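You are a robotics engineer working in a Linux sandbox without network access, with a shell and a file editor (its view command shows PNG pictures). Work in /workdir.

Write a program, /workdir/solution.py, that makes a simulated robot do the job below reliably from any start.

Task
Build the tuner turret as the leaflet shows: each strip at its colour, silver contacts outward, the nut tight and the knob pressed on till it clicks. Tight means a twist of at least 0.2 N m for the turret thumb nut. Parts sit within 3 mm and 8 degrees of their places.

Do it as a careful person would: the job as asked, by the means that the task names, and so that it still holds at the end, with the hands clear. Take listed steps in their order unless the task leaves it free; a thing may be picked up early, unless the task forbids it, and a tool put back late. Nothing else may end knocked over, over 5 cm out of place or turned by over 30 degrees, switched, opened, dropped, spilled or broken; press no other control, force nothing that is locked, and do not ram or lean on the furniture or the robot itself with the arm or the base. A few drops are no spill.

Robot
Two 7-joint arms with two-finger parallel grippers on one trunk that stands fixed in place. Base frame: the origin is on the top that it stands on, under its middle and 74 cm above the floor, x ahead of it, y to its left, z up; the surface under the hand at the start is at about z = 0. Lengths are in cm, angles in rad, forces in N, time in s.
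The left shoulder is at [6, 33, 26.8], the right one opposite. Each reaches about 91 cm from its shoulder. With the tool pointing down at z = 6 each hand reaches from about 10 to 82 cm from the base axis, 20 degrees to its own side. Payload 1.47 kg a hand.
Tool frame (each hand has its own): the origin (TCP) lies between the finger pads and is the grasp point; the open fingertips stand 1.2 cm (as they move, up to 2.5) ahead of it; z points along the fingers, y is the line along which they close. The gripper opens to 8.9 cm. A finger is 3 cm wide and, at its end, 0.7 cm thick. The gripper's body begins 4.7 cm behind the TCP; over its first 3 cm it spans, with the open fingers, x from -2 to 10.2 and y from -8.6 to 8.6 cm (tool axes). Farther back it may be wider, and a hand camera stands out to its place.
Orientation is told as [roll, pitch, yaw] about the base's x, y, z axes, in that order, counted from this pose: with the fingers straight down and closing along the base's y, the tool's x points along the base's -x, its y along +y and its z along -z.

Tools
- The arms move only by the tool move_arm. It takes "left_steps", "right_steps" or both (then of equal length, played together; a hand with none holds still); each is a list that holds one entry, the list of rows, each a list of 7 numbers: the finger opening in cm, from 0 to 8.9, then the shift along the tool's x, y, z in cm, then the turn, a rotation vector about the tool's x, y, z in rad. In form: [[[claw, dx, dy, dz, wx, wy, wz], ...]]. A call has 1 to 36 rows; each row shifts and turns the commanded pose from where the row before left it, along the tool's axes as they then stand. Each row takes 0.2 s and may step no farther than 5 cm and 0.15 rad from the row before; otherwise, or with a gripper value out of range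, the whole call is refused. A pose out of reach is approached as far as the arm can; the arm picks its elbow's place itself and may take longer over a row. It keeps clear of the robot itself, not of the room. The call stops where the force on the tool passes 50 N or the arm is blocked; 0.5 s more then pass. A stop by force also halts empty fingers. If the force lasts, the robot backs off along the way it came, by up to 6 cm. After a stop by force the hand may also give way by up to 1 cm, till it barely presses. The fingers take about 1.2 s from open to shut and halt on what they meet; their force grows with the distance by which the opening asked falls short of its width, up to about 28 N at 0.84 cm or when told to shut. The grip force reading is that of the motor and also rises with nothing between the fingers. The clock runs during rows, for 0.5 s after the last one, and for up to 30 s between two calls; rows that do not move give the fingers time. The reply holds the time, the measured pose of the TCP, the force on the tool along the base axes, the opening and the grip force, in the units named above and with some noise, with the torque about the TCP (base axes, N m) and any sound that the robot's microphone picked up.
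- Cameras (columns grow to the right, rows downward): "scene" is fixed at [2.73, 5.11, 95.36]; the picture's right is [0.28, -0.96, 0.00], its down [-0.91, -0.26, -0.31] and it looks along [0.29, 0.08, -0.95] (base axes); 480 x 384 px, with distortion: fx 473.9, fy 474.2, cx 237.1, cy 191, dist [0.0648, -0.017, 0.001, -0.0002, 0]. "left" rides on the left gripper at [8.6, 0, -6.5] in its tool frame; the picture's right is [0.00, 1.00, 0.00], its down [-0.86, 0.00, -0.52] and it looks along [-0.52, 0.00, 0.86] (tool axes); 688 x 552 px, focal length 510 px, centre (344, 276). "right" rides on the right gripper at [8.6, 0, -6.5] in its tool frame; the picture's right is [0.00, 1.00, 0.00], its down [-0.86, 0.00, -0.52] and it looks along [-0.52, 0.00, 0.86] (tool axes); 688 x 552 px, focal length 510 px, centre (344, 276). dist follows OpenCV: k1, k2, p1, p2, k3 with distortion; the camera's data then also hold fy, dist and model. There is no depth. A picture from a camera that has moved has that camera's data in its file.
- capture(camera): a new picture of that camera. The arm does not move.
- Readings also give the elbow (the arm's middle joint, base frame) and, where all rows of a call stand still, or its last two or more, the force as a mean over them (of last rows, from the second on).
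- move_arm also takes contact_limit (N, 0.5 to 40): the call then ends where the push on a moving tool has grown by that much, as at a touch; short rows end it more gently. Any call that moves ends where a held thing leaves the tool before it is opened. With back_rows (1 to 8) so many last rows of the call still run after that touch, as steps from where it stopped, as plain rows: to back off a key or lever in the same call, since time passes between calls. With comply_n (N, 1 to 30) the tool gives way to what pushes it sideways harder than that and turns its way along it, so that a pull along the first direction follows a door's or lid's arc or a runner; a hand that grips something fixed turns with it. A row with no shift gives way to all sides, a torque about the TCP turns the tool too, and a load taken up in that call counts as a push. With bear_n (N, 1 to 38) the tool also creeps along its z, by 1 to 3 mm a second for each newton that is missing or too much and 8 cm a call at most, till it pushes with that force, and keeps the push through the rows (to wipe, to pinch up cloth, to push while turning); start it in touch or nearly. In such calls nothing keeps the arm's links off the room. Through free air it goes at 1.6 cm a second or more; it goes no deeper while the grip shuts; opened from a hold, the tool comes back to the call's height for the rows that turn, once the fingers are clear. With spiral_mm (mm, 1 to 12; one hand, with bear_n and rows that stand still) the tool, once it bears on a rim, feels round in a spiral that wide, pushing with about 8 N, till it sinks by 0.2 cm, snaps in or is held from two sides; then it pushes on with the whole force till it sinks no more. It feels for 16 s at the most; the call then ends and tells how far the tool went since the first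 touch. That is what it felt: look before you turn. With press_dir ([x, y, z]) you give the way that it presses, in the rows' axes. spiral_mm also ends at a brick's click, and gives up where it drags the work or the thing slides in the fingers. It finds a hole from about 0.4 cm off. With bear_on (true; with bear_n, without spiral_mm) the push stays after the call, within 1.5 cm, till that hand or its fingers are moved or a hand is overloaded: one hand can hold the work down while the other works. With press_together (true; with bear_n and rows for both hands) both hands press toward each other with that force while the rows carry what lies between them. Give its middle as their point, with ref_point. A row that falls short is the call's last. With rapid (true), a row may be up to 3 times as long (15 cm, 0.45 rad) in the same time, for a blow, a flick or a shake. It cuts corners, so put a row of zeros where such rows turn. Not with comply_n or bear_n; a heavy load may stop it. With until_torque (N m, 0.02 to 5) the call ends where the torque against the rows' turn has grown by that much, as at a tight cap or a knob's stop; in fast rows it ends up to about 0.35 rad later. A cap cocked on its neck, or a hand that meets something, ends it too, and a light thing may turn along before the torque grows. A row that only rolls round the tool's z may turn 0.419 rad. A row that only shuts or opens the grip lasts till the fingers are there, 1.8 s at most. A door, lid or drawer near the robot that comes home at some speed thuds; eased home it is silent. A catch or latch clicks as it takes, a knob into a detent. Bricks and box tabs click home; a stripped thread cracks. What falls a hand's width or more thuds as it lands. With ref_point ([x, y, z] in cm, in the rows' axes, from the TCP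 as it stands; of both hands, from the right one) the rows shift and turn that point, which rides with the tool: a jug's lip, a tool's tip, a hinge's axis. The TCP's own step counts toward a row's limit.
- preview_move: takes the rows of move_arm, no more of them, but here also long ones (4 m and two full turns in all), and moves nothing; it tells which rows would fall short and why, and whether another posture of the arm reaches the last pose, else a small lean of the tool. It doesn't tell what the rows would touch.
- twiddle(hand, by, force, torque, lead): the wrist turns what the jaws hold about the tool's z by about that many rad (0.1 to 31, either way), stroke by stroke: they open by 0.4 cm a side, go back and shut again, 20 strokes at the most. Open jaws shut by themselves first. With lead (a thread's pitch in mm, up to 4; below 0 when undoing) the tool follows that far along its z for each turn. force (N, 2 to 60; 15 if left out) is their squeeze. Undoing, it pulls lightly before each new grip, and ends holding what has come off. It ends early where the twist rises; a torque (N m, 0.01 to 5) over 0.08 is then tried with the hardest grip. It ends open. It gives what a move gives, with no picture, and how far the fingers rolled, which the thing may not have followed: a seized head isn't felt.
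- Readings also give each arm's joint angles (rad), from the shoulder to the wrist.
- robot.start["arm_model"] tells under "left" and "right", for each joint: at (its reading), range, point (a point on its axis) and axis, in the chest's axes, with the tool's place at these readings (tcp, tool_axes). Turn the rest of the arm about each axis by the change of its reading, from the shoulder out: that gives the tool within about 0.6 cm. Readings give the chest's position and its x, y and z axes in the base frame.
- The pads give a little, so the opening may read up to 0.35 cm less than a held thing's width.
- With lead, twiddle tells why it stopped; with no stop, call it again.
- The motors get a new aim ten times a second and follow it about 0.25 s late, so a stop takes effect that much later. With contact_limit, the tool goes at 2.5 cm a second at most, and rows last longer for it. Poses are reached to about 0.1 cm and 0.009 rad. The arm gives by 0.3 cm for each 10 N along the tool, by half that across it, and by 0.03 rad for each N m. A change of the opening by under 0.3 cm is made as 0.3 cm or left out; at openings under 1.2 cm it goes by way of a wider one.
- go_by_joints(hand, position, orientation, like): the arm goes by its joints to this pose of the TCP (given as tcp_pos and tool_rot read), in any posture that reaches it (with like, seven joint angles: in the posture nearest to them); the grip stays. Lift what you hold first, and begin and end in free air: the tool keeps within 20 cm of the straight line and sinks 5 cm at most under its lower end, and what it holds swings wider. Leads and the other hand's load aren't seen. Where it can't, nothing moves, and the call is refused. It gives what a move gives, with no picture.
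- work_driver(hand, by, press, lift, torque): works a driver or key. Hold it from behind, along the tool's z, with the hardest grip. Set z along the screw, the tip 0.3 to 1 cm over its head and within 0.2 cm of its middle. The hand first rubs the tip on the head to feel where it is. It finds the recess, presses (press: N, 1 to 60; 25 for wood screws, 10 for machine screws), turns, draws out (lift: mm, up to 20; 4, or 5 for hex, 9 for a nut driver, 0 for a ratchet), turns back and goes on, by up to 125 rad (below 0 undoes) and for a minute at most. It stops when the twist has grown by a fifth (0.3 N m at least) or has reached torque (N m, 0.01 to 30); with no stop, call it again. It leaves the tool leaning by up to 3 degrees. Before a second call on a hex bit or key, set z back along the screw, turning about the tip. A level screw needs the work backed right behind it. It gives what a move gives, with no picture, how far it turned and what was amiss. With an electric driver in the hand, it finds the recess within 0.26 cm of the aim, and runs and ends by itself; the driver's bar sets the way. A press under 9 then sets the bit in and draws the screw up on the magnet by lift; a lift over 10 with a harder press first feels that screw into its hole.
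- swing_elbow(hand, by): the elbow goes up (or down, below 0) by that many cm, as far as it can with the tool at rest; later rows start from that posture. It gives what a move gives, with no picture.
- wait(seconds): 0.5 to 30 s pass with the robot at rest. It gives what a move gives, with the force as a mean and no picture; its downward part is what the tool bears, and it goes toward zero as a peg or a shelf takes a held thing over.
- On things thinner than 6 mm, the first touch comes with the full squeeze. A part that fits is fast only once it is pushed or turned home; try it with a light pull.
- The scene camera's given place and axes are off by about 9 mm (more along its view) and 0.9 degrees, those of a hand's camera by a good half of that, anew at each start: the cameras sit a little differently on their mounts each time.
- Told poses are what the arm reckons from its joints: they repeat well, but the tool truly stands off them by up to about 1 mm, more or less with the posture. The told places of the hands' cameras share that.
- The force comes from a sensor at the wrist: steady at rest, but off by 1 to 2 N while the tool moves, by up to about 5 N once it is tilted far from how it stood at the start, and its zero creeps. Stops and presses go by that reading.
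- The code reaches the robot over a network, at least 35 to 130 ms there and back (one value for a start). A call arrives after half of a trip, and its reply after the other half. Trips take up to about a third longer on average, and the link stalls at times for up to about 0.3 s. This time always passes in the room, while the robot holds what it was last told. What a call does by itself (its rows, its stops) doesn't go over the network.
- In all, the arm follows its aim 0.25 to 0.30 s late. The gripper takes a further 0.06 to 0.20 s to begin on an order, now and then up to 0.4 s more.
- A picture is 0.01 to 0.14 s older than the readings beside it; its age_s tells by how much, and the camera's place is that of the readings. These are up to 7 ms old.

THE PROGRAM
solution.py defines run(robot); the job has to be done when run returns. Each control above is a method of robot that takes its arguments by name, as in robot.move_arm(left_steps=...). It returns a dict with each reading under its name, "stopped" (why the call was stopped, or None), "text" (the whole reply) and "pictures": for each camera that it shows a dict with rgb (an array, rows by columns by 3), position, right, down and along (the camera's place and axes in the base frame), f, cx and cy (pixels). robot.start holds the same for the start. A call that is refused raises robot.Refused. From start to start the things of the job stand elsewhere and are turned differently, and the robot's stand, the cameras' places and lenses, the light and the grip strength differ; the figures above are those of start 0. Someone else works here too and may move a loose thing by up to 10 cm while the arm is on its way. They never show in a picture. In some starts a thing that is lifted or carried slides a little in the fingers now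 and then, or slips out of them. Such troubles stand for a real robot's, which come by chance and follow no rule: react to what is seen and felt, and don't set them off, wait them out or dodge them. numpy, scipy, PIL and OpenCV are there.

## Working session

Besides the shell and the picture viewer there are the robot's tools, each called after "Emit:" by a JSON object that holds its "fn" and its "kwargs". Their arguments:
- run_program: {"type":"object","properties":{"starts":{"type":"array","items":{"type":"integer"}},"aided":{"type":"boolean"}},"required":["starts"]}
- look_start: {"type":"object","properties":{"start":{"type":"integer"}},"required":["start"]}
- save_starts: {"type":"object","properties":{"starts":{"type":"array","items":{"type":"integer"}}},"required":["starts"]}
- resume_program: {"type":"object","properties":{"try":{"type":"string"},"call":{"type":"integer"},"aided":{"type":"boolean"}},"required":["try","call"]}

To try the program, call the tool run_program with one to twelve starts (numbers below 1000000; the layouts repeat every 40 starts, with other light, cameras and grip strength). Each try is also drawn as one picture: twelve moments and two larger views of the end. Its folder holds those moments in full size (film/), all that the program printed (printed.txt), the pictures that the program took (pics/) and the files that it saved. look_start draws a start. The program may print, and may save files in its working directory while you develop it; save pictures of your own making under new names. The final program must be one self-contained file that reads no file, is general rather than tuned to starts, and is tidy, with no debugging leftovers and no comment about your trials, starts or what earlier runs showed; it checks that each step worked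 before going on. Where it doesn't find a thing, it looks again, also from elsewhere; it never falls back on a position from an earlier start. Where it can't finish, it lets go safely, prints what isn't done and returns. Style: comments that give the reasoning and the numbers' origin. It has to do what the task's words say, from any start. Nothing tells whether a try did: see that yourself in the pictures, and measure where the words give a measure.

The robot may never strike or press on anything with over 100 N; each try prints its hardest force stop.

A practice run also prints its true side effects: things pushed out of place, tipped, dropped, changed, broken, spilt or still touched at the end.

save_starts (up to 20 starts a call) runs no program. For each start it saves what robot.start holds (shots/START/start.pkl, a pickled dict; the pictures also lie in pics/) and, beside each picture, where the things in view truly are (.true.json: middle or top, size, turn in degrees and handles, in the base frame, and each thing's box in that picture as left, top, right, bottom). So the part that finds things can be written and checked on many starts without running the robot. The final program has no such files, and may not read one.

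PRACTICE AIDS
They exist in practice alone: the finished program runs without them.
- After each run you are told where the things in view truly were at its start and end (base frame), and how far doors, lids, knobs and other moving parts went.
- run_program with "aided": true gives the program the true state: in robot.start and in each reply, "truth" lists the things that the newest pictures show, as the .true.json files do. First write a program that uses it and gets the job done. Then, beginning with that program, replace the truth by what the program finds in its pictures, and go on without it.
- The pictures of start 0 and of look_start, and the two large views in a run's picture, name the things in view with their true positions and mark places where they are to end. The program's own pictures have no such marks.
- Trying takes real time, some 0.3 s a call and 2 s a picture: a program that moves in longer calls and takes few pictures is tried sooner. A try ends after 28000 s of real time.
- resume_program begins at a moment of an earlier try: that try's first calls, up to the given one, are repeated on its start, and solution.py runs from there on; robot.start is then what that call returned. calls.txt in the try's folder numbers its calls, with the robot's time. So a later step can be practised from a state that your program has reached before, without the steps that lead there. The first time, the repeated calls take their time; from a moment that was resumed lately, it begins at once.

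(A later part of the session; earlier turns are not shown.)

View /workdir/viz/a.png

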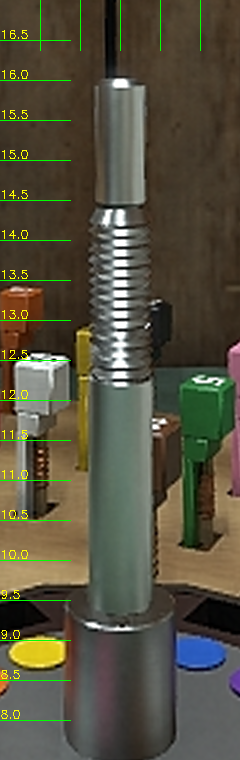

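```bash
cd /workdir; ls; ls dev runs; cat dev/lib.py
```

```text
dev
pics
runs
shots
solution.py
start0
viz
dev:
__pycache__
carve.py
carve2.py
crop.py
lib.py
m_drum.py
maps.py
mont.py
par_drum.pkl
tile.py
vis.py
vox.pkl

runs:
002_start1
004_start0
005_start0
006_start0
007_start0
008_start3
009_start33
010_start0
011_start0
import os, sys, pickle, json, time
import numpy as np, cv2
from scipy.spatial.transform import Rotation as Rot
np.set_printoptions(precision=3,suppress=True,linewidth=200)
D=np.diag([-1.,1,-1])
def Rof(rpy): return Rot.from_euler('xyz',rpy).as_matrix()@D
def rpy(R): return Rot.from_matrix(R@D).as_euler('xyz')
def rv(w): return cv2.Rodrigues(np.asarray(w,float))[0]
def logR(R): return Rot.from_matrix(R).as_rotvec()
def down(yaw,pitch=0,roll=0): return Rof([roll,pitch,yaw])
CAM_P=np.array([8.6,0,-6.5]); _a=np.arcsin(0.5168)
CAM_R=np.array([[0,1,0],[-np.cos(_a),0,-np.sin(_a)],[-np.sin(_a),0,np.cos(_a)]]).T
class Kin:
    def __init__(s,start,h):
        m=start['arm_model'][h]; c=np.array(start['chest position'])
        s.q0=np.array(m['at']); s.rng=np.array(m['range']); s.pt=np.array(m['point'])+c
        s.ax=np.array(m['axis']); s.ax/=np.linalg.norm(s.ax,axis=1)[:,None]
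        s.tcp=np.array(m['tcp'])+c; s.R0=Rot.from_matrix(np.array(m['tool_axes']).T).as_matrix()
    def fk(s,q):
        R=np.eye(3); t=np.zeros(3); P=[];A=[]
        for i in range(7):
            P.append(R@s.pt[i]+t); A.append(R@s.ax[i])
            Ri=rv(s.ax[i]*(q[i]-s.q0[i])); t=t+R@(s.pt[i]-Ri@s.pt[i]); R=R@Ri
        return R@s.tcp+t,R@s.R0,np.array(P),np.array(A)
    def ik(s,p,R,q,fix=2,it=60):
        q=np.array(q,float); fr=[i for i in range(7) if i!=fix]
        for _ in range(it):
            pp,RR,P,A=s.fk(q)
            e=np.r_[p-pp,20*logR(R@RR.T)]
            if np.linalg.norm(e)<0.01: return q
            J=np.vstack([np.cross(A,pp-P).T,20*A.T])[:,fr]
            d=J.T@np.linalg.solve(J@J.T+0.5*np.eye(6),e)
            q[fr]+=d*min(1,0.4/np.abs(d).max())
            q[[0,4,6]]=(q[[0,4,6]]+np.pi)%(2*np.pi)-np.pi
            q[[1,3,5]]=np.clip(q[[1,3,5]],s.rng[[1,3,5],0],s.rng[[1,3,5],1])
        return None
class Bot:
    def __init__(s,r):
        s.r=r; s.last=r.start; s.n=0; s.claw={h:r.start[h+'_opening'] for h in('left','right')}
        st=r.start if 'arm_model' in r.start else pickle.load(open('/workdir/shots/0/start.pkl','rb'))
        s.kin={h:Kin(st,h) for h in('left','right')}
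    def pose(s,h): return np.array(s.last[h+'_tcp_pos']),Rof(s.last[h+'_tool_rot'])
    def q(s,h): return np.array(s.last[h+'_joint angles'])
    def rep(s,h,tag=''):
        L=s.last
        extra=[l for l in L['text'].split('\n') if not any(l.startswith(x) for x in('time_s','left_','right_','chest','left joints','right joints'))]
        print(f"{tag} t={L['time_s']} {h} p={L[h+'_tcp_pos']} r={L[h+'_tool_rot']} F={L[h+'_ft_force']} T={L[h+'_torque']} o={L[h+'_opening']} g={L[h+'_grasp_force']} q={L[h+'_joint angles']} el={L[h+'_elbow']}",L['stopped'] or '',extra or '')
    def rows(s,h,p,R,claw,step=4.5,turn=0.14):
        p0,R0=s.pose(h)
        if R is None: R=R0
        p=np.array(p,float)
        w=logR(R0.T@R)
        n=int(max(1,np.ceil(np.linalg.norm(p-p0)/step),np.ceil(np.linalg.norm(w)/turn)))
        rows=[];Rc=R0
        for i in range(n):
            rows.append([claw,*(Rc.T@(p-p0)/n),*(w/n)]); Rc=Rc@rv(w/n)
        return [list(map(float,x)) for x in rows]
    def move(s,h,p,R=None,claw=None,step=4.5,turn=0.14,still=0,**k):
        if claw is not None: s.claw[h]=claw
        rows=s.rows(h,p,R,s.claw[h],step,turn)+[[s.claw[h],0,0,0,0,0,0]]*still
        s.last=s.r.move_arm(**{h+'_steps':[rows]},**k); s.rep(h,'move')
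        return s.last
    def raw(s,h,rows,**k):
        s.claw[h]=rows[-1][0]
        s.last=s.r.move_arm(**{h+'_steps':[rows]},**k); s.rep(h,'raw'); return s.last
    def grip(s,h,claw): return s.raw(h,[[claw,0,0,0,0,0,0]])
    def go(s,h,p,R,j3=0.0):
        p=np.array(p,float); k=s.kin[h]; sg=1 if h=='right' else -1
        az=np.arctan2(p[1]-k.pt[0][1],p[0]-k.pt[0][0])
        q=k.ik(p,R,[sg*az,0,j3,2.0,0,1.4,0])
        try:
            s.last=s.r.go_by_joints(hand=h,position=list(map(float,p)),orientation=list(map(float,rpy(R))),**({'like':list(map(float,np.clip(q,k.rng[:,0],k.rng[:,1])))} if q is not None else {}))
            s.rep(h,f'go like={q}'); return True
        except s.r.Refused as e:
            print('REFUSED',p,q,e); return False
    def cap(s,h,name=None):
        o=s.r.capture(camera=h); pic=dict(o['pictures'][h]); 
        if h!='scene': pic['tcp'],pic['R']=s.pose(h); pic['open']=s.last[h+'_opening']
        pic['cam']=h; pic['truth']=o.get('truth')
        s.n+=1; pickle.dump(pic,open(f'v{s.n:03d}_{name or h}.pkl','wb')); cv2.imwrite(f'v{s.n:03d}_{name or h}.png',pic['rgb'][:,:,::-1]); return pic
def lookpose(target,dist,yaw,tilt):
    """tool pose with camera at dist from target; tilt = angle of view from the vertical; yaw = horizontal view direction"""
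    R=down(yaw,_a-tilt); along=R@CAM_R[:,2]
    return np.array(target)-dist*along-R@CAM_P,R
class Bot2(Bot):
    """tracks the commanded pose"""
    def __init__(s,r):
        super().__init__(r); s.aim={h:Bot.pose(s,h) for h in('left','right')}; s.quiet=False
    def rep(s,h,tag=''):
        L=s.last
        extra=[l[:150] for l in L['text'].split('\n') if not any(l.startswith(x) for x in('time_s','left_','right_','chest','left joints','right joints','stopped','head','hardest','stops so'))]
        if not s.quiet or L['stopped'] or extra: print(f"{tag} t={L['time_s']} p={L[h+'_tcp_pos']} F={L[h+'_ft_force']} Tz={L[h+'_torque'][2]} o={L[h+'_opening']} g={L[h+'_grasp_force']}",(L['stopped'] or '')[:70],extra or '')
    def rows(s,h,p,R,claw,step=4.5,turn=0.14):
        p0,R0=s.aim[h]
        if R is None: R=R0
        p=np.array(p,float); w=logR(R0.T@R)
        n=int(max(1,np.ceil(np.linalg.norm(p-p0)/step),np.ceil(np.linalg.norm(w)/turn))); rows=[];Rc=R0
        for i in range(n):
            rows.append([claw,*(Rc.T@(p-p0)/n),*(w/n)]); Rc=Rc@rv(w/n)
        s.aim[h]=(p,R)
        return [list(map(float,x)) for x in rows]
    def move(s,h,*a,**k):
        o=super().move(h,*a,**k)
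        if o['stopped'] or any(x in k for x in('bear_n','comply_n')): s.aim[h]=Bot.pose(s,h)
        return o
    def sync(s,h): s.aim[h]=Bot.pose(s,h)
    def go(s,h,p,R,j3=0.0):
        q=s.quiet; s.quiet=True; ok=super().go(h,p,R,j3); s.quiet=q
        if ok: s.aim[h]=(np.array(p,float),R)
        return ok
    def up(s,h,dz,**k): return s.move(h,s.aim[h][0]+[0,0,dz],**k)
```

```bash
cd /workdir; cat dev/vis.py; cat dev/m_drum.py; cat solution.py; cat dev/tile.py dev/crop.py
```

```text
from lib import *
from scipy.optimize import least_squares
import glob
def loadv(f): return pickle.load(open(f,'rb'))
def campose(v,he):
    """camera pose from the told one, corrected by he (shift in tool axes, turn in camera axes)"""
    Rc=np.array([v['right'],v['down'],v['along']]).T
    u,_,w=np.linalg.svd(Rc); Rc=u@w
    Rt=Rc@CAM_R.T
    return np.array(v['position'])+Rt@he[:3], Rc@rv(he[3:6])
def proj(v,he,X):
    p,R=campose(v,he); c=(X-p)@R
    k=1+(he[6] if len(he)>6 else 0)
    return c[...,:2]/c[...,2:]*v['f']*k+np.array([v['cx'],v['cy']])-0.5
def backp(v,he,px,z):
    p,R=campose(v,he); px=np.asarray(px,float)
    d=np.concatenate([(px+0.5-[v['cx'],v['cy']])/v['f'],np.ones(px.shape[:-1]+(1,))],-1)@R.T
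    return p+d*((z-p[2])/d[...,2:])
def img(v):
    if 'im' not in v: v['im']=cv2.GaussianBlur(v['rgb'].astype(np.float32),(0,0),0.7)
    return v['im']
def edges(v,px,n,reach):
    t=np.arange(-reach-1,reach+1.01,0.5); tn=np.c_[-n[:,1],n[:,0]]
    prof=0
    for s in(-1,0,1):
        q=(px[:,None]+n[:,None]*t[None,:,None]+s*tn[:,None]).astype(np.float32)
        prof=prof+cv2.remap(img(v),q[...,0],q[...,1],cv2.INTER_LINEAR,borderMode=cv2.BORDER_REPLICATE)/3
    g=np.linalg.norm(prof[:,2:]-prof[:,:-2],axis=2); t=t[1:-1]
    i=np.argmax(g[:,1:-1]*np.exp(-0.5*(t[1:-1]/reach)**2),1)+1; r=np.arange(len(px))
    a,b,c=g[r,i-1],g[r,i],g[r,i+1]
    ok=(b>=a)&(b>=c)&(b>5)&(px[:,0]>3)&(px[:,0]<684)&(px[:,1]>3)&(px[:,1]<548)
    return t[i]+0.25*(a-c)/np.minimum(a-2*b+c,-1e-6),b,ok
def circ(c,r,n,a0=0):
    a=a0+np.arange(n)*2*np.pi/n; e=np.c_[np.cos(a),np.sin(a),0*a]
    return np.array(c)+r*e,np.c_[-e[:,1],e[:,0],0*a]
def seg(a,b,n,m=0.15):
    a=np.array(a,float);b=np.array(b,float); t=np.linspace(m,1-m,n)[:,None]
    return a+(b-a)*t,np.tile((b-a)/np.linalg.norm(b-a),(n,1))
def cat(L): return np.vstack([l[0] for l in L]),np.vstack([l[1] for l in L])
def poly(P,n,m=0.15): return cat([seg(P[i],P[(i+1)%len(P)],n,m) for i in range(len(P))])
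def Rz(a): return rv([0,0,a])
def hit_cyl(X,cam,c,r,z0,z1):
    d=cam-X; ta=np.clip((z0-X[:,2])/d[:,2],0,1); tb=np.clip((z1-X[:,2])/d[:,2],0,1)
    t=np.clip(((c[:2]-X[:,:2])*d[:,:2]).sum(1)/(d[:,:2]**2).sum(1),ta,tb)
    return (tb>ta)&(np.linalg.norm(X[:,:2]+t[:,None]*d[:,:2]-c[:2],axis=1)<r)
def fit(views,model,par,free,reaches=(6,4,3,2,2),verbose=True,prior=None):
    """model(par,view)-> X,T,vis,he"""
    par=dict(par)
    for reach in reaches:
        obs=[]
        for v in views:
            X,T,vis,he=model(par,v); px=proj(v,he,X); t=proj(v,he,X+0.01*T)-px; t/=np.linalg.norm(t,axis=1)[:,None]+1e-12
            n=np.c_[t[:,1],-t[:,0]]; o,g,ok=edges(v,px,n,reach); ok&=vis
            obs.append((ok,n[ok],(px+n*o[:,None])[ok]))
        def res(x):
            p=dict(par); p.update(zip(free,x)); r=[]
            for v,(ok,n,m) in zip(views,obs):
                X,T,vis,he=model(p,v); r.append(((proj(v,he,X[ok])-m)*n).sum(1))
            if prior: r.append(np.array([(p[k]-a)/b for k,(a,b) in prior.items()]))
            return np.concatenate(r)
        s=least_squares(res,[par[k] for k in free],loss='cauchy',f_scale=max(0.3,reach/6),x_scale='jac',max_nfev=15)
        par.update(zip(free,s.x))
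    if verbose: print('n',len(s.fun),'med',np.median(abs(s.fun)),{k:round(float(par[k]),4) for k in free})
    return par
def draw(v,model,par,box,sc=4,gam=0.7):
    X,T,vis,he=model(par,v); px=proj(v,he,X[vis])
    x0,y0,x1,y1=box; im=cv2.resize(v['rgb'][y0:y1,x0:x1,::-1],None,fx=sc,fy=sc,interpolation=cv2.INTER_CUBIC); im=(255*(im/255.)**gam).astype(np.uint8)
    for p in (px-[x0,y0]+0.5)*sc-0.5: cv2.circle(im,tuple(np.round(p*8).astype(int)),10,(0,255,0),-1,cv2.LINE_AA,3)
    return im
def loadp(f):
    v=json.load(open(f[:-4]+'.json')); v['rgb']=cv2.imread(f)[:,:,::-1].copy(); return v
def ring12(X,T,yaw):
    a=np.pi-np.arange(12)*np.pi/6+yaw; R=np.zeros((12,3,3)); R[:,0,0]=R[:,1,1]=np.cos(a); R[:,1,0]=np.sin(a); R[:,0,1]=-np.sin(a); R[:,2,2]=1
    return np.einsum('kij,nj->kni',R,X).reshape(-1,3),np.einsum('kij,nj->kni',R,T).reshape(-1,3)
_U=poly([[-1,-1,0],[1,-1,0],[1,1,0],[-1,1,0]],3,0.25)
def rect(r,z,h,w): return _U[0]*[h,w,0]+[r,0,z],_U[1]
from vis import *
V=[loadv(f) for f in sorted(glob.glob('/workdir/runs/005_start0/v00[1357]*.pkl'))]+[loadp(f'/workdir/runs/004_start0/pics/{n}_left.png') for n in('004','010','012','018')]
VR=[loadv(f) for f in sorted(glob.glob('/workdir/runs/005_start0/v*right.pkl'))][:6]
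def model(p,v):
    pre='g' if v.get('cam')=='right' else 'h'
    he=np.array([p[pre+'%d'%i] for i in range(7)]); c=np.array([p['x'],p['y'],0])
    cam=campose(v,he)[0]
    L=[circ([p['dr'],0,p['dz']],p['drho'],12),rect(p['pr'],p['pz'],p['ph'],p['pw'])]
    if p['slots']: L+=[rect(p['sr'],p['sz'],p['sh'],p['sw']),circ([0,0,p['dz']],p['disc'],3,0.1)]
    X,T=ring12(*cat(L),p['yaw']); X=X+c
    vis=~hit_cyl(X,cam,c,4.6,1.5,7.6)|(X[:,2]>5); vis&=~hit_cyl(X,cam,c,0.5,7.8,16.3)&~hit_cyl(X,cam,c,0.75,7.8,9)
    return X,T,vis,he
if __name__=='__main__':
    x=[-0.027,0.097,-0.083,-0.002,-0.006,-0.004,27.068,8.011,2.186,7.643,5.549,1.199]
    par={**{'h%d'%i:x[i] for i in range(6)},'h6':0,'x':x[6],'y':x[7],'yaw':0,'dr':x[8],'dz':x[9],'drho':0.4,'pr':x[10],'pz':x[11],'ph':0.8,'pw':1.0,'slots':0,'sr':3.5,'sh':0.45,'sw':0.65,'sz':x[9]-0.05,'or':4.25,'disc':2.75}
    fr=['h%d'%i for i in range(6)]+['x','y','yaw','dr','dz','drho','pr','pz','ph','pw']
    par=fit(V,model,par,fr,(6,4,3,2),prior={'h%d'%i:(0,0.5 if i<3 else 0.01) for i in range(6)})
    par['slots']=1
    par=fit(V,model,par,['sr','sh','sw','sz','disc'],(3,2,2))
    pickle.dump(par,open('par_drum.pkl','wb'))
    for v in V:
        q=fit([v],model,par,['x','y'],(2,),verbose=False); print(round(q['x'],3),round(q['y'],3))
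    cv2.imwrite('/workdir/viz/a.png',draw(V[3],model,par,(230,160,460,370),3))
import sys; sys.path.insert(0,'/workdir/dev')
from lib import *
def run(robot):
    b=Bot2(robot); h='right'
    robot.go_by_joints(hand='left',position=[35,38,65],orientation=[0,-1.2,0],like=[-0.2,-0.2,0.2,1.2,0,1,2.8])
    C=np.array([27.0,8.0])
    R=down(np.pi/2)
    def pick(xy,tip,w):
        b.quiet=True
        b.go(h,[*xy,22],R); b.move(h,[*xy,7],claw=w+1.6); b.cap(h); b.move(h,[*xy,tip+2.5],step=1); b.quiet=False; b.grip(h,0); b.quiet=True; b.up(h,2,step=1); b.move(h,[*xy,23]); 
        b.go(h,[*C,23],R); b.move(h,[*C,16.7+tip+2.5]); b.cap(h); b.quiet=False
    for name,xy,tip,w,seat in[('plate',(42.8,8.1),0.45,2.0,9.65),('star',(37.6,-10.2),0.45,1.8,11.05),('collar',(27.4,-4.5),0.2,1.6,12.25)]:
        print(name); pick(xy,tip,w)
        o=b.move(h,[*C,14+tip+2.5],step=0.15,contact_limit=5)
        o=b.move(h,[*C,seat-0.5+tip+2.5],step=0.25,contact_limit=5)
        b.quiet=True; b.grip(h,w+1.2); b.move(h,[*C,21],step=2); b.cap(h)
    print('nut'); pick((27.7,-12.3),0.5,2.6)
    o=b.move(h,[*C,13+3],step=0.15,contact_limit=5)
    for i in range(4):
        o=b.last=robot.twiddle(hand=h,by=15,force=15,torque=0.3,lead=1.25); b.rep(h,'tw'); print(o['right_tool_rot'],o['right_joint angles'][-1])
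    b.cap(h)
import sys, cv2, numpy as np
out=sys.argv[1]; cols=int(sys.argv[2]); sc=float(sys.argv[3])
ims=[]
for f in sys.argv[4:]:
    im=cv2.imread(f); im=cv2.resize(im,None,fx=sc,fy=sc,interpolation=cv2.INTER_CUBIC if sc>1 else cv2.INTER_AREA)
    cv2.putText(im,f.split('/')[-1][:-4],(5,16),0,0.5,(0,255,255),1); ims.append(im)
H=max(i.shape[0] for i in ims); W=max(i.shape[1] for i in ims)
ims=[cv2.copyMakeBorder(i,0,H-i.shape[0],0,W-i.shape[1],0) for i in ims]
while len(ims)%cols: ims.append(ims[0]*0)
cv2.imwrite(out,np.vstack([np.hstack(ims[i:i+cols]) for i in range(0,len(ims),cols)]))
import sys, cv2, numpy as np
# out  cols size  file:cx:cy:half[:gamma] ...
out=sys.argv[1]; cols=int(sys.argv[2]); size=int(sys.argv[3]); ims=[]
for a in sys.argv[4:]:
    p=a.split(':'); p[0]=sorted(__import__('glob').glob(p[0]))[0]; im=cv2.imread(p[0]); cx,cy,h=map(int,p[1:4]); g=float(p[4]) if len(p)>4 else 1
    im=cv2.copyMakeBorder(im,h,h,h,h,0)[cy:cy+2*h,cx:cx+2*h]
    im=cv2.resize(im,(size,size),interpolation=cv2.INTER_CUBIC); im=(255*(im/255.)**g).astype(np.uint8)
    cv2.putText(im,p[0].split('/')[-1][:-4],(5,16),0,0.5,(0,255,255),1); ims.append(im)
while len(ims)%cols: ims.append(ims[0]*0)
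cv2.imwrite(out,np.vstack([np.hstack(ims[i:i+cols]) for i in range(0,len(ims),cols)]))
```

```bash
cd /workdir; ls shots/0 shots/0/pics runs/011_start0 runs/010_start0 runs/005_start0 runs/006_start0; cat shots/0/pics/000_left.true.json | head -c 3000; python dev/tile.py viz/t.png 3 0.7 runs/011_start0/v*.png
```

```text
runs/005_start0:
calls.txt
film
film.png
pics
printed.txt
solution.py
v001_left.pkl
v001_left.png
v002_left.pkl
v002_left.png
v003_left.pkl
v003_left.png
v004_left.pkl
v004_left.png
v005_left.pkl
v005_left.png
v006_left.pkl
v006_left.png
v007_left.pkl
v007_left.png
v008_left.pkl
v008_left.png
v009_right.pkl
v009_right.png
v010_right.pkl
v010_right.png
v011_right.pkl
v011_right.png
v012_right.pkl
v012_right.png
v013_right.pkl
v013_right.png
v014_right.pkl
v014_right.png
v015_right.pkl
v015_right.png
v016_right.pkl
v016_right.png

runs/006_start0:
calls.txt
film
film.png
pics
printed.txt
solution.py
v001_left.pkl
v001_left.png
v002_left.pkl
v002_left.png
v003_left.pkl
v003_left.png
v004_left.pkl
v004_left.png
v005_left.pkl
v005_left.png
v006_left.pkl
v006_left.png
v007_left.pkl
v007_left.png
v008_right.pkl
v008_right.png
v009_right.pkl
v009_right.png
v010_right.pkl
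v010_right.png
v011_right.pkl
v011_right.png

runs/010_start0:
calls.txt
film
film.png
pics
printed.txt
solution.py
v001_left.pkl
v001_left.png
v002_left.pkl
v002_left.png
v003_left.pkl
v003_left.png
v004_left.pkl
v004_left.png
v005_left.pkl
v005_left.png
v006_left.pkl
v006_left.png
v007_left.pkl
v007_left.png
v008_left.pkl
v008_left.png
v009_left.pkl
v009_left.png
v010_left.pkl
v010_left.png
v011_left.pkl
v011_left.png
v012_left.pkl
v012_left.png
v013_left.pkl
v013_left.png
v014_left.pkl
v014_left.png

runs/011_start0:
calls.txt
film
film.png
pics
printed.txt
solution.py
v001_right.pkl
v001_right.png
v002_right.pkl
v002_right.png
v003_right.pkl
v003_right.png
v004_right.pkl
v004_right.png
v005_right.pkl
v005_right.png
v006_right.pkl
v006_right.png
v007_right.pkl
v007_right.png
v008_right.pkl
v008_right.png
v009_right.pkl
v009_right.png
v010_right.pkl
v010_right.png
v011_right.pkl
v011_right.png
v012_right.pkl
v012_right.png

shots/0:
pics
start.pkl

shots/0/pics:
000_left.json
000_left.png
000_left.true.json
000_right.json
000_right.png
000_right.true.json
000_scene.json
000_scene.png
000_scene.true.json
{"time_s": 0.0, "things": [{"name": "red channel strip", "centre": [23.5, 24.4, 3.9], "size": [1.2, 1.2, 6.8], "yaw": -115.0, "tilt": 0, "foot_top_z": [0.5, 7.3]}, {"name": "orange channel strip", "centre": [24.0, 37.4, 3.9], "size": [1.2, 1.2, 6.8], "yaw": -115.0, "tilt": 0, "foot_top_z": [0.5, 7.3]}, {"name": "yellow channel strip", "centre": [26.8, 31.7, 3.9], "size": [1.2, 1.2, 6.8], "yaw": -115.0, "tilt": 0, "foot_top_z": [0.5, 7.3], "box": [146, 0, 187, 27]}, {"name": "green channel strip", "centre": [29.7, 26.0, 3.9], "size": [1.2, 1.2, 6.8], "yaw": -115.0, "tilt": 0, "foot_top_z": [0.5, 7.3], "box": [71, 42, 117, 73]}, {"name": "blue channel strip", "centre": [18.9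, 26.5, 3.9], "size": [1.2, 1.2, 6.8], "yaw": -115.0, "tilt": 0, "foot_top_z": [0.5, 7.3]}, {"name": "purple channel strip", "centre": [33.1, 33.2, 3.9], "size": [1.2, 1.2, 6.8], "yaw": -115.0, "tilt": 0, "foot_top_z": [0.5, 7.3], "box": [185, 88, 219, 123]}, {"name": "grey channel strip", "centre": [22.3, 33.8, 3.9], "size": [1.2, 1.2, 6.8], "yaw": -115.0, "tilt": 0, "foot_top_z": [0.5, 7.3]}, {"name": "white channel strip", "centre": [25.1, 28.1, 3.9], "size": [1.2, 1.2, 6.8], "yaw": -115.0, "tilt": 0, "foot_top_z": [0.5, 7.3]}, {"name": "brown channel strip", "centre": [28.0, 22.3, 3.9], "size": [1.2, 1.2, 6.8], "yaw": -115.0, "tilt": 0, "foot_top_z": [0.5, 7.3], "box": [9, 17, 62, 47]}, {"name": "black channel strip", "centre": [28.5, 35.3, 3.9], "size": [1.2, 1.2, 6.8], "yaw": -115.0, "tilt": 0, "foot_top_z": [0.5, 7.3], "box": [205, 23, 240, 55]}, {"name": "pink channel strip", "centre": [31.4, 29.6, 3.9], "size": [1.2, 1.2, 6.8], "yaw": -115.0, "tilt": 0, "foot_top_z": [0.5, 7.3], "box": [129, 65, 169, 99]}, {"name": "teal channel strip", "centre": [20.6, 30.2, 3.9], "size": [1.2, 1.2, 6.8], "yaw": -115.0, "tilt": 0, "foot_top_z": [0.5, 7.3]}, {"name": "retaining plate", "centre": [42.8, 8.1, 0.7], "size": [6.0, 6.0, 1.4], "yaw": 145.0, "tilt": 0, "foot_top_z": [0.0, 1.4]}, {"name": "detent star", "centre": [37.6, -10.2, 0.6], "size": [4.3, 4.3, 1.2], "yaw": 19.0, "tilt": 0, "foot_top_z": [0.0, 1.2]}, {"name": "nylon collar", "centre": [27.4, -4.5, 0.5], "size": [1.6, 1.6, 1.0], "yaw": -37.0, "tilt": 0, "foot_top_z": [0.0, 1.0]}, {"name": "turret thumb nut", "centre": [27.7, -12.3, 0.7], "size": [2.6, 2.6, 1.4], "yaw": 65.0, "tilt": 0, "foot_top_z": [0.0, 1.4]}]}
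```

View /workdir/viz/t.png

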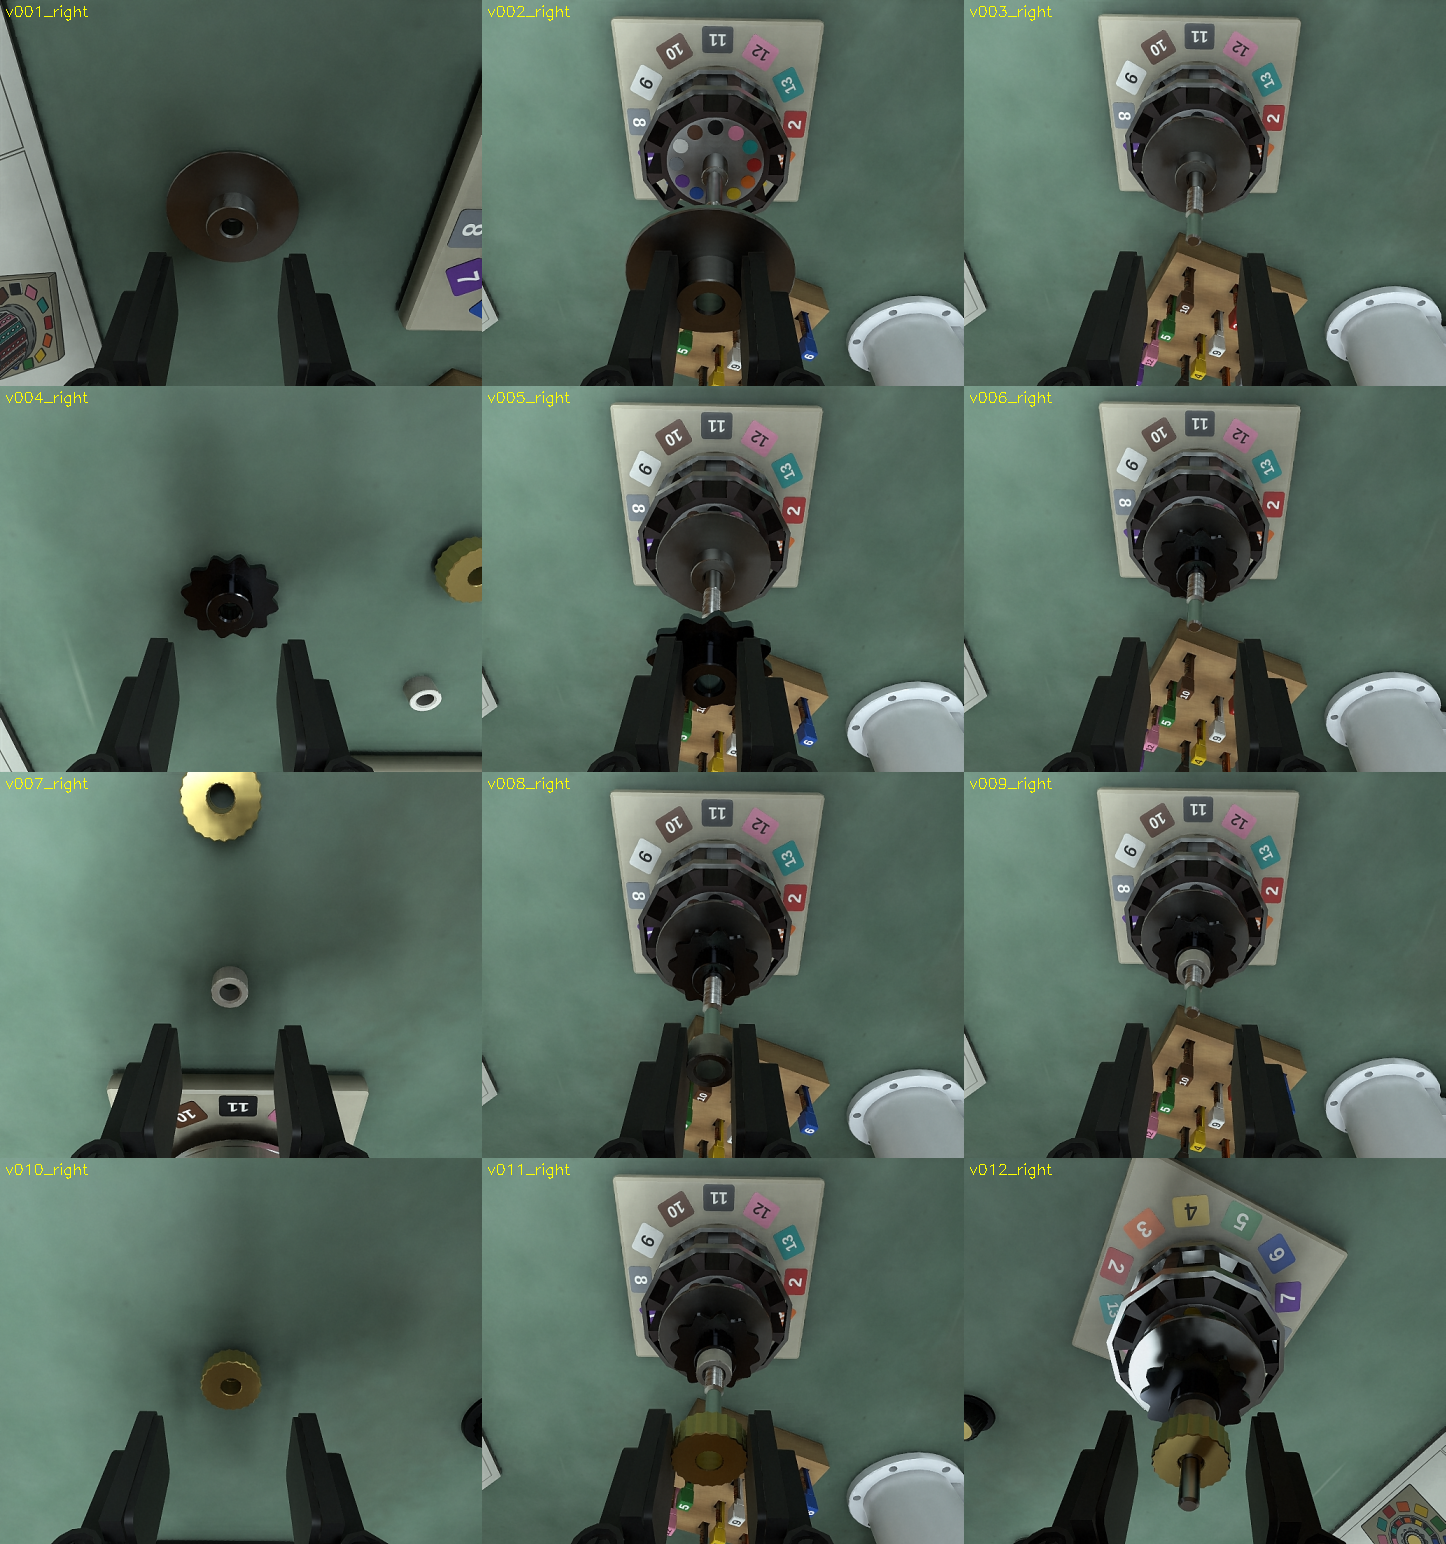

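View /workdir/start0/pics/000_scene.png

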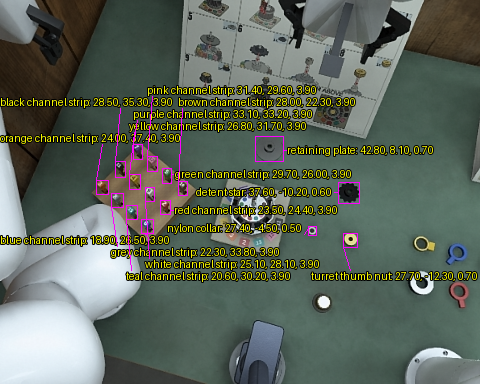

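```bash
cd /workdir; python dev/tile.py viz/t.png 3 0.7 runs/005_start0/v009*.png runs/005_start0/v01[0-6]*.png; cat runs/011_start0/calls.txt | tail -15
```

```text
48 80.6 s move_arm
49 80.7 s capture
50 82.1 s move_arm
51 83.8 s move_arm
52 84.8 s move_arm
53 86.2 s move_arm
54 88.4 s go_by_joints
55 89.2 s move_arm
56 89.2 s capture
57 93.8 s move_arm
58 155.7 s twiddle
59 216.5 s twiddle
60 263.3 s twiddle
61 275.6 s twiddle
62 275.6 s capture
```

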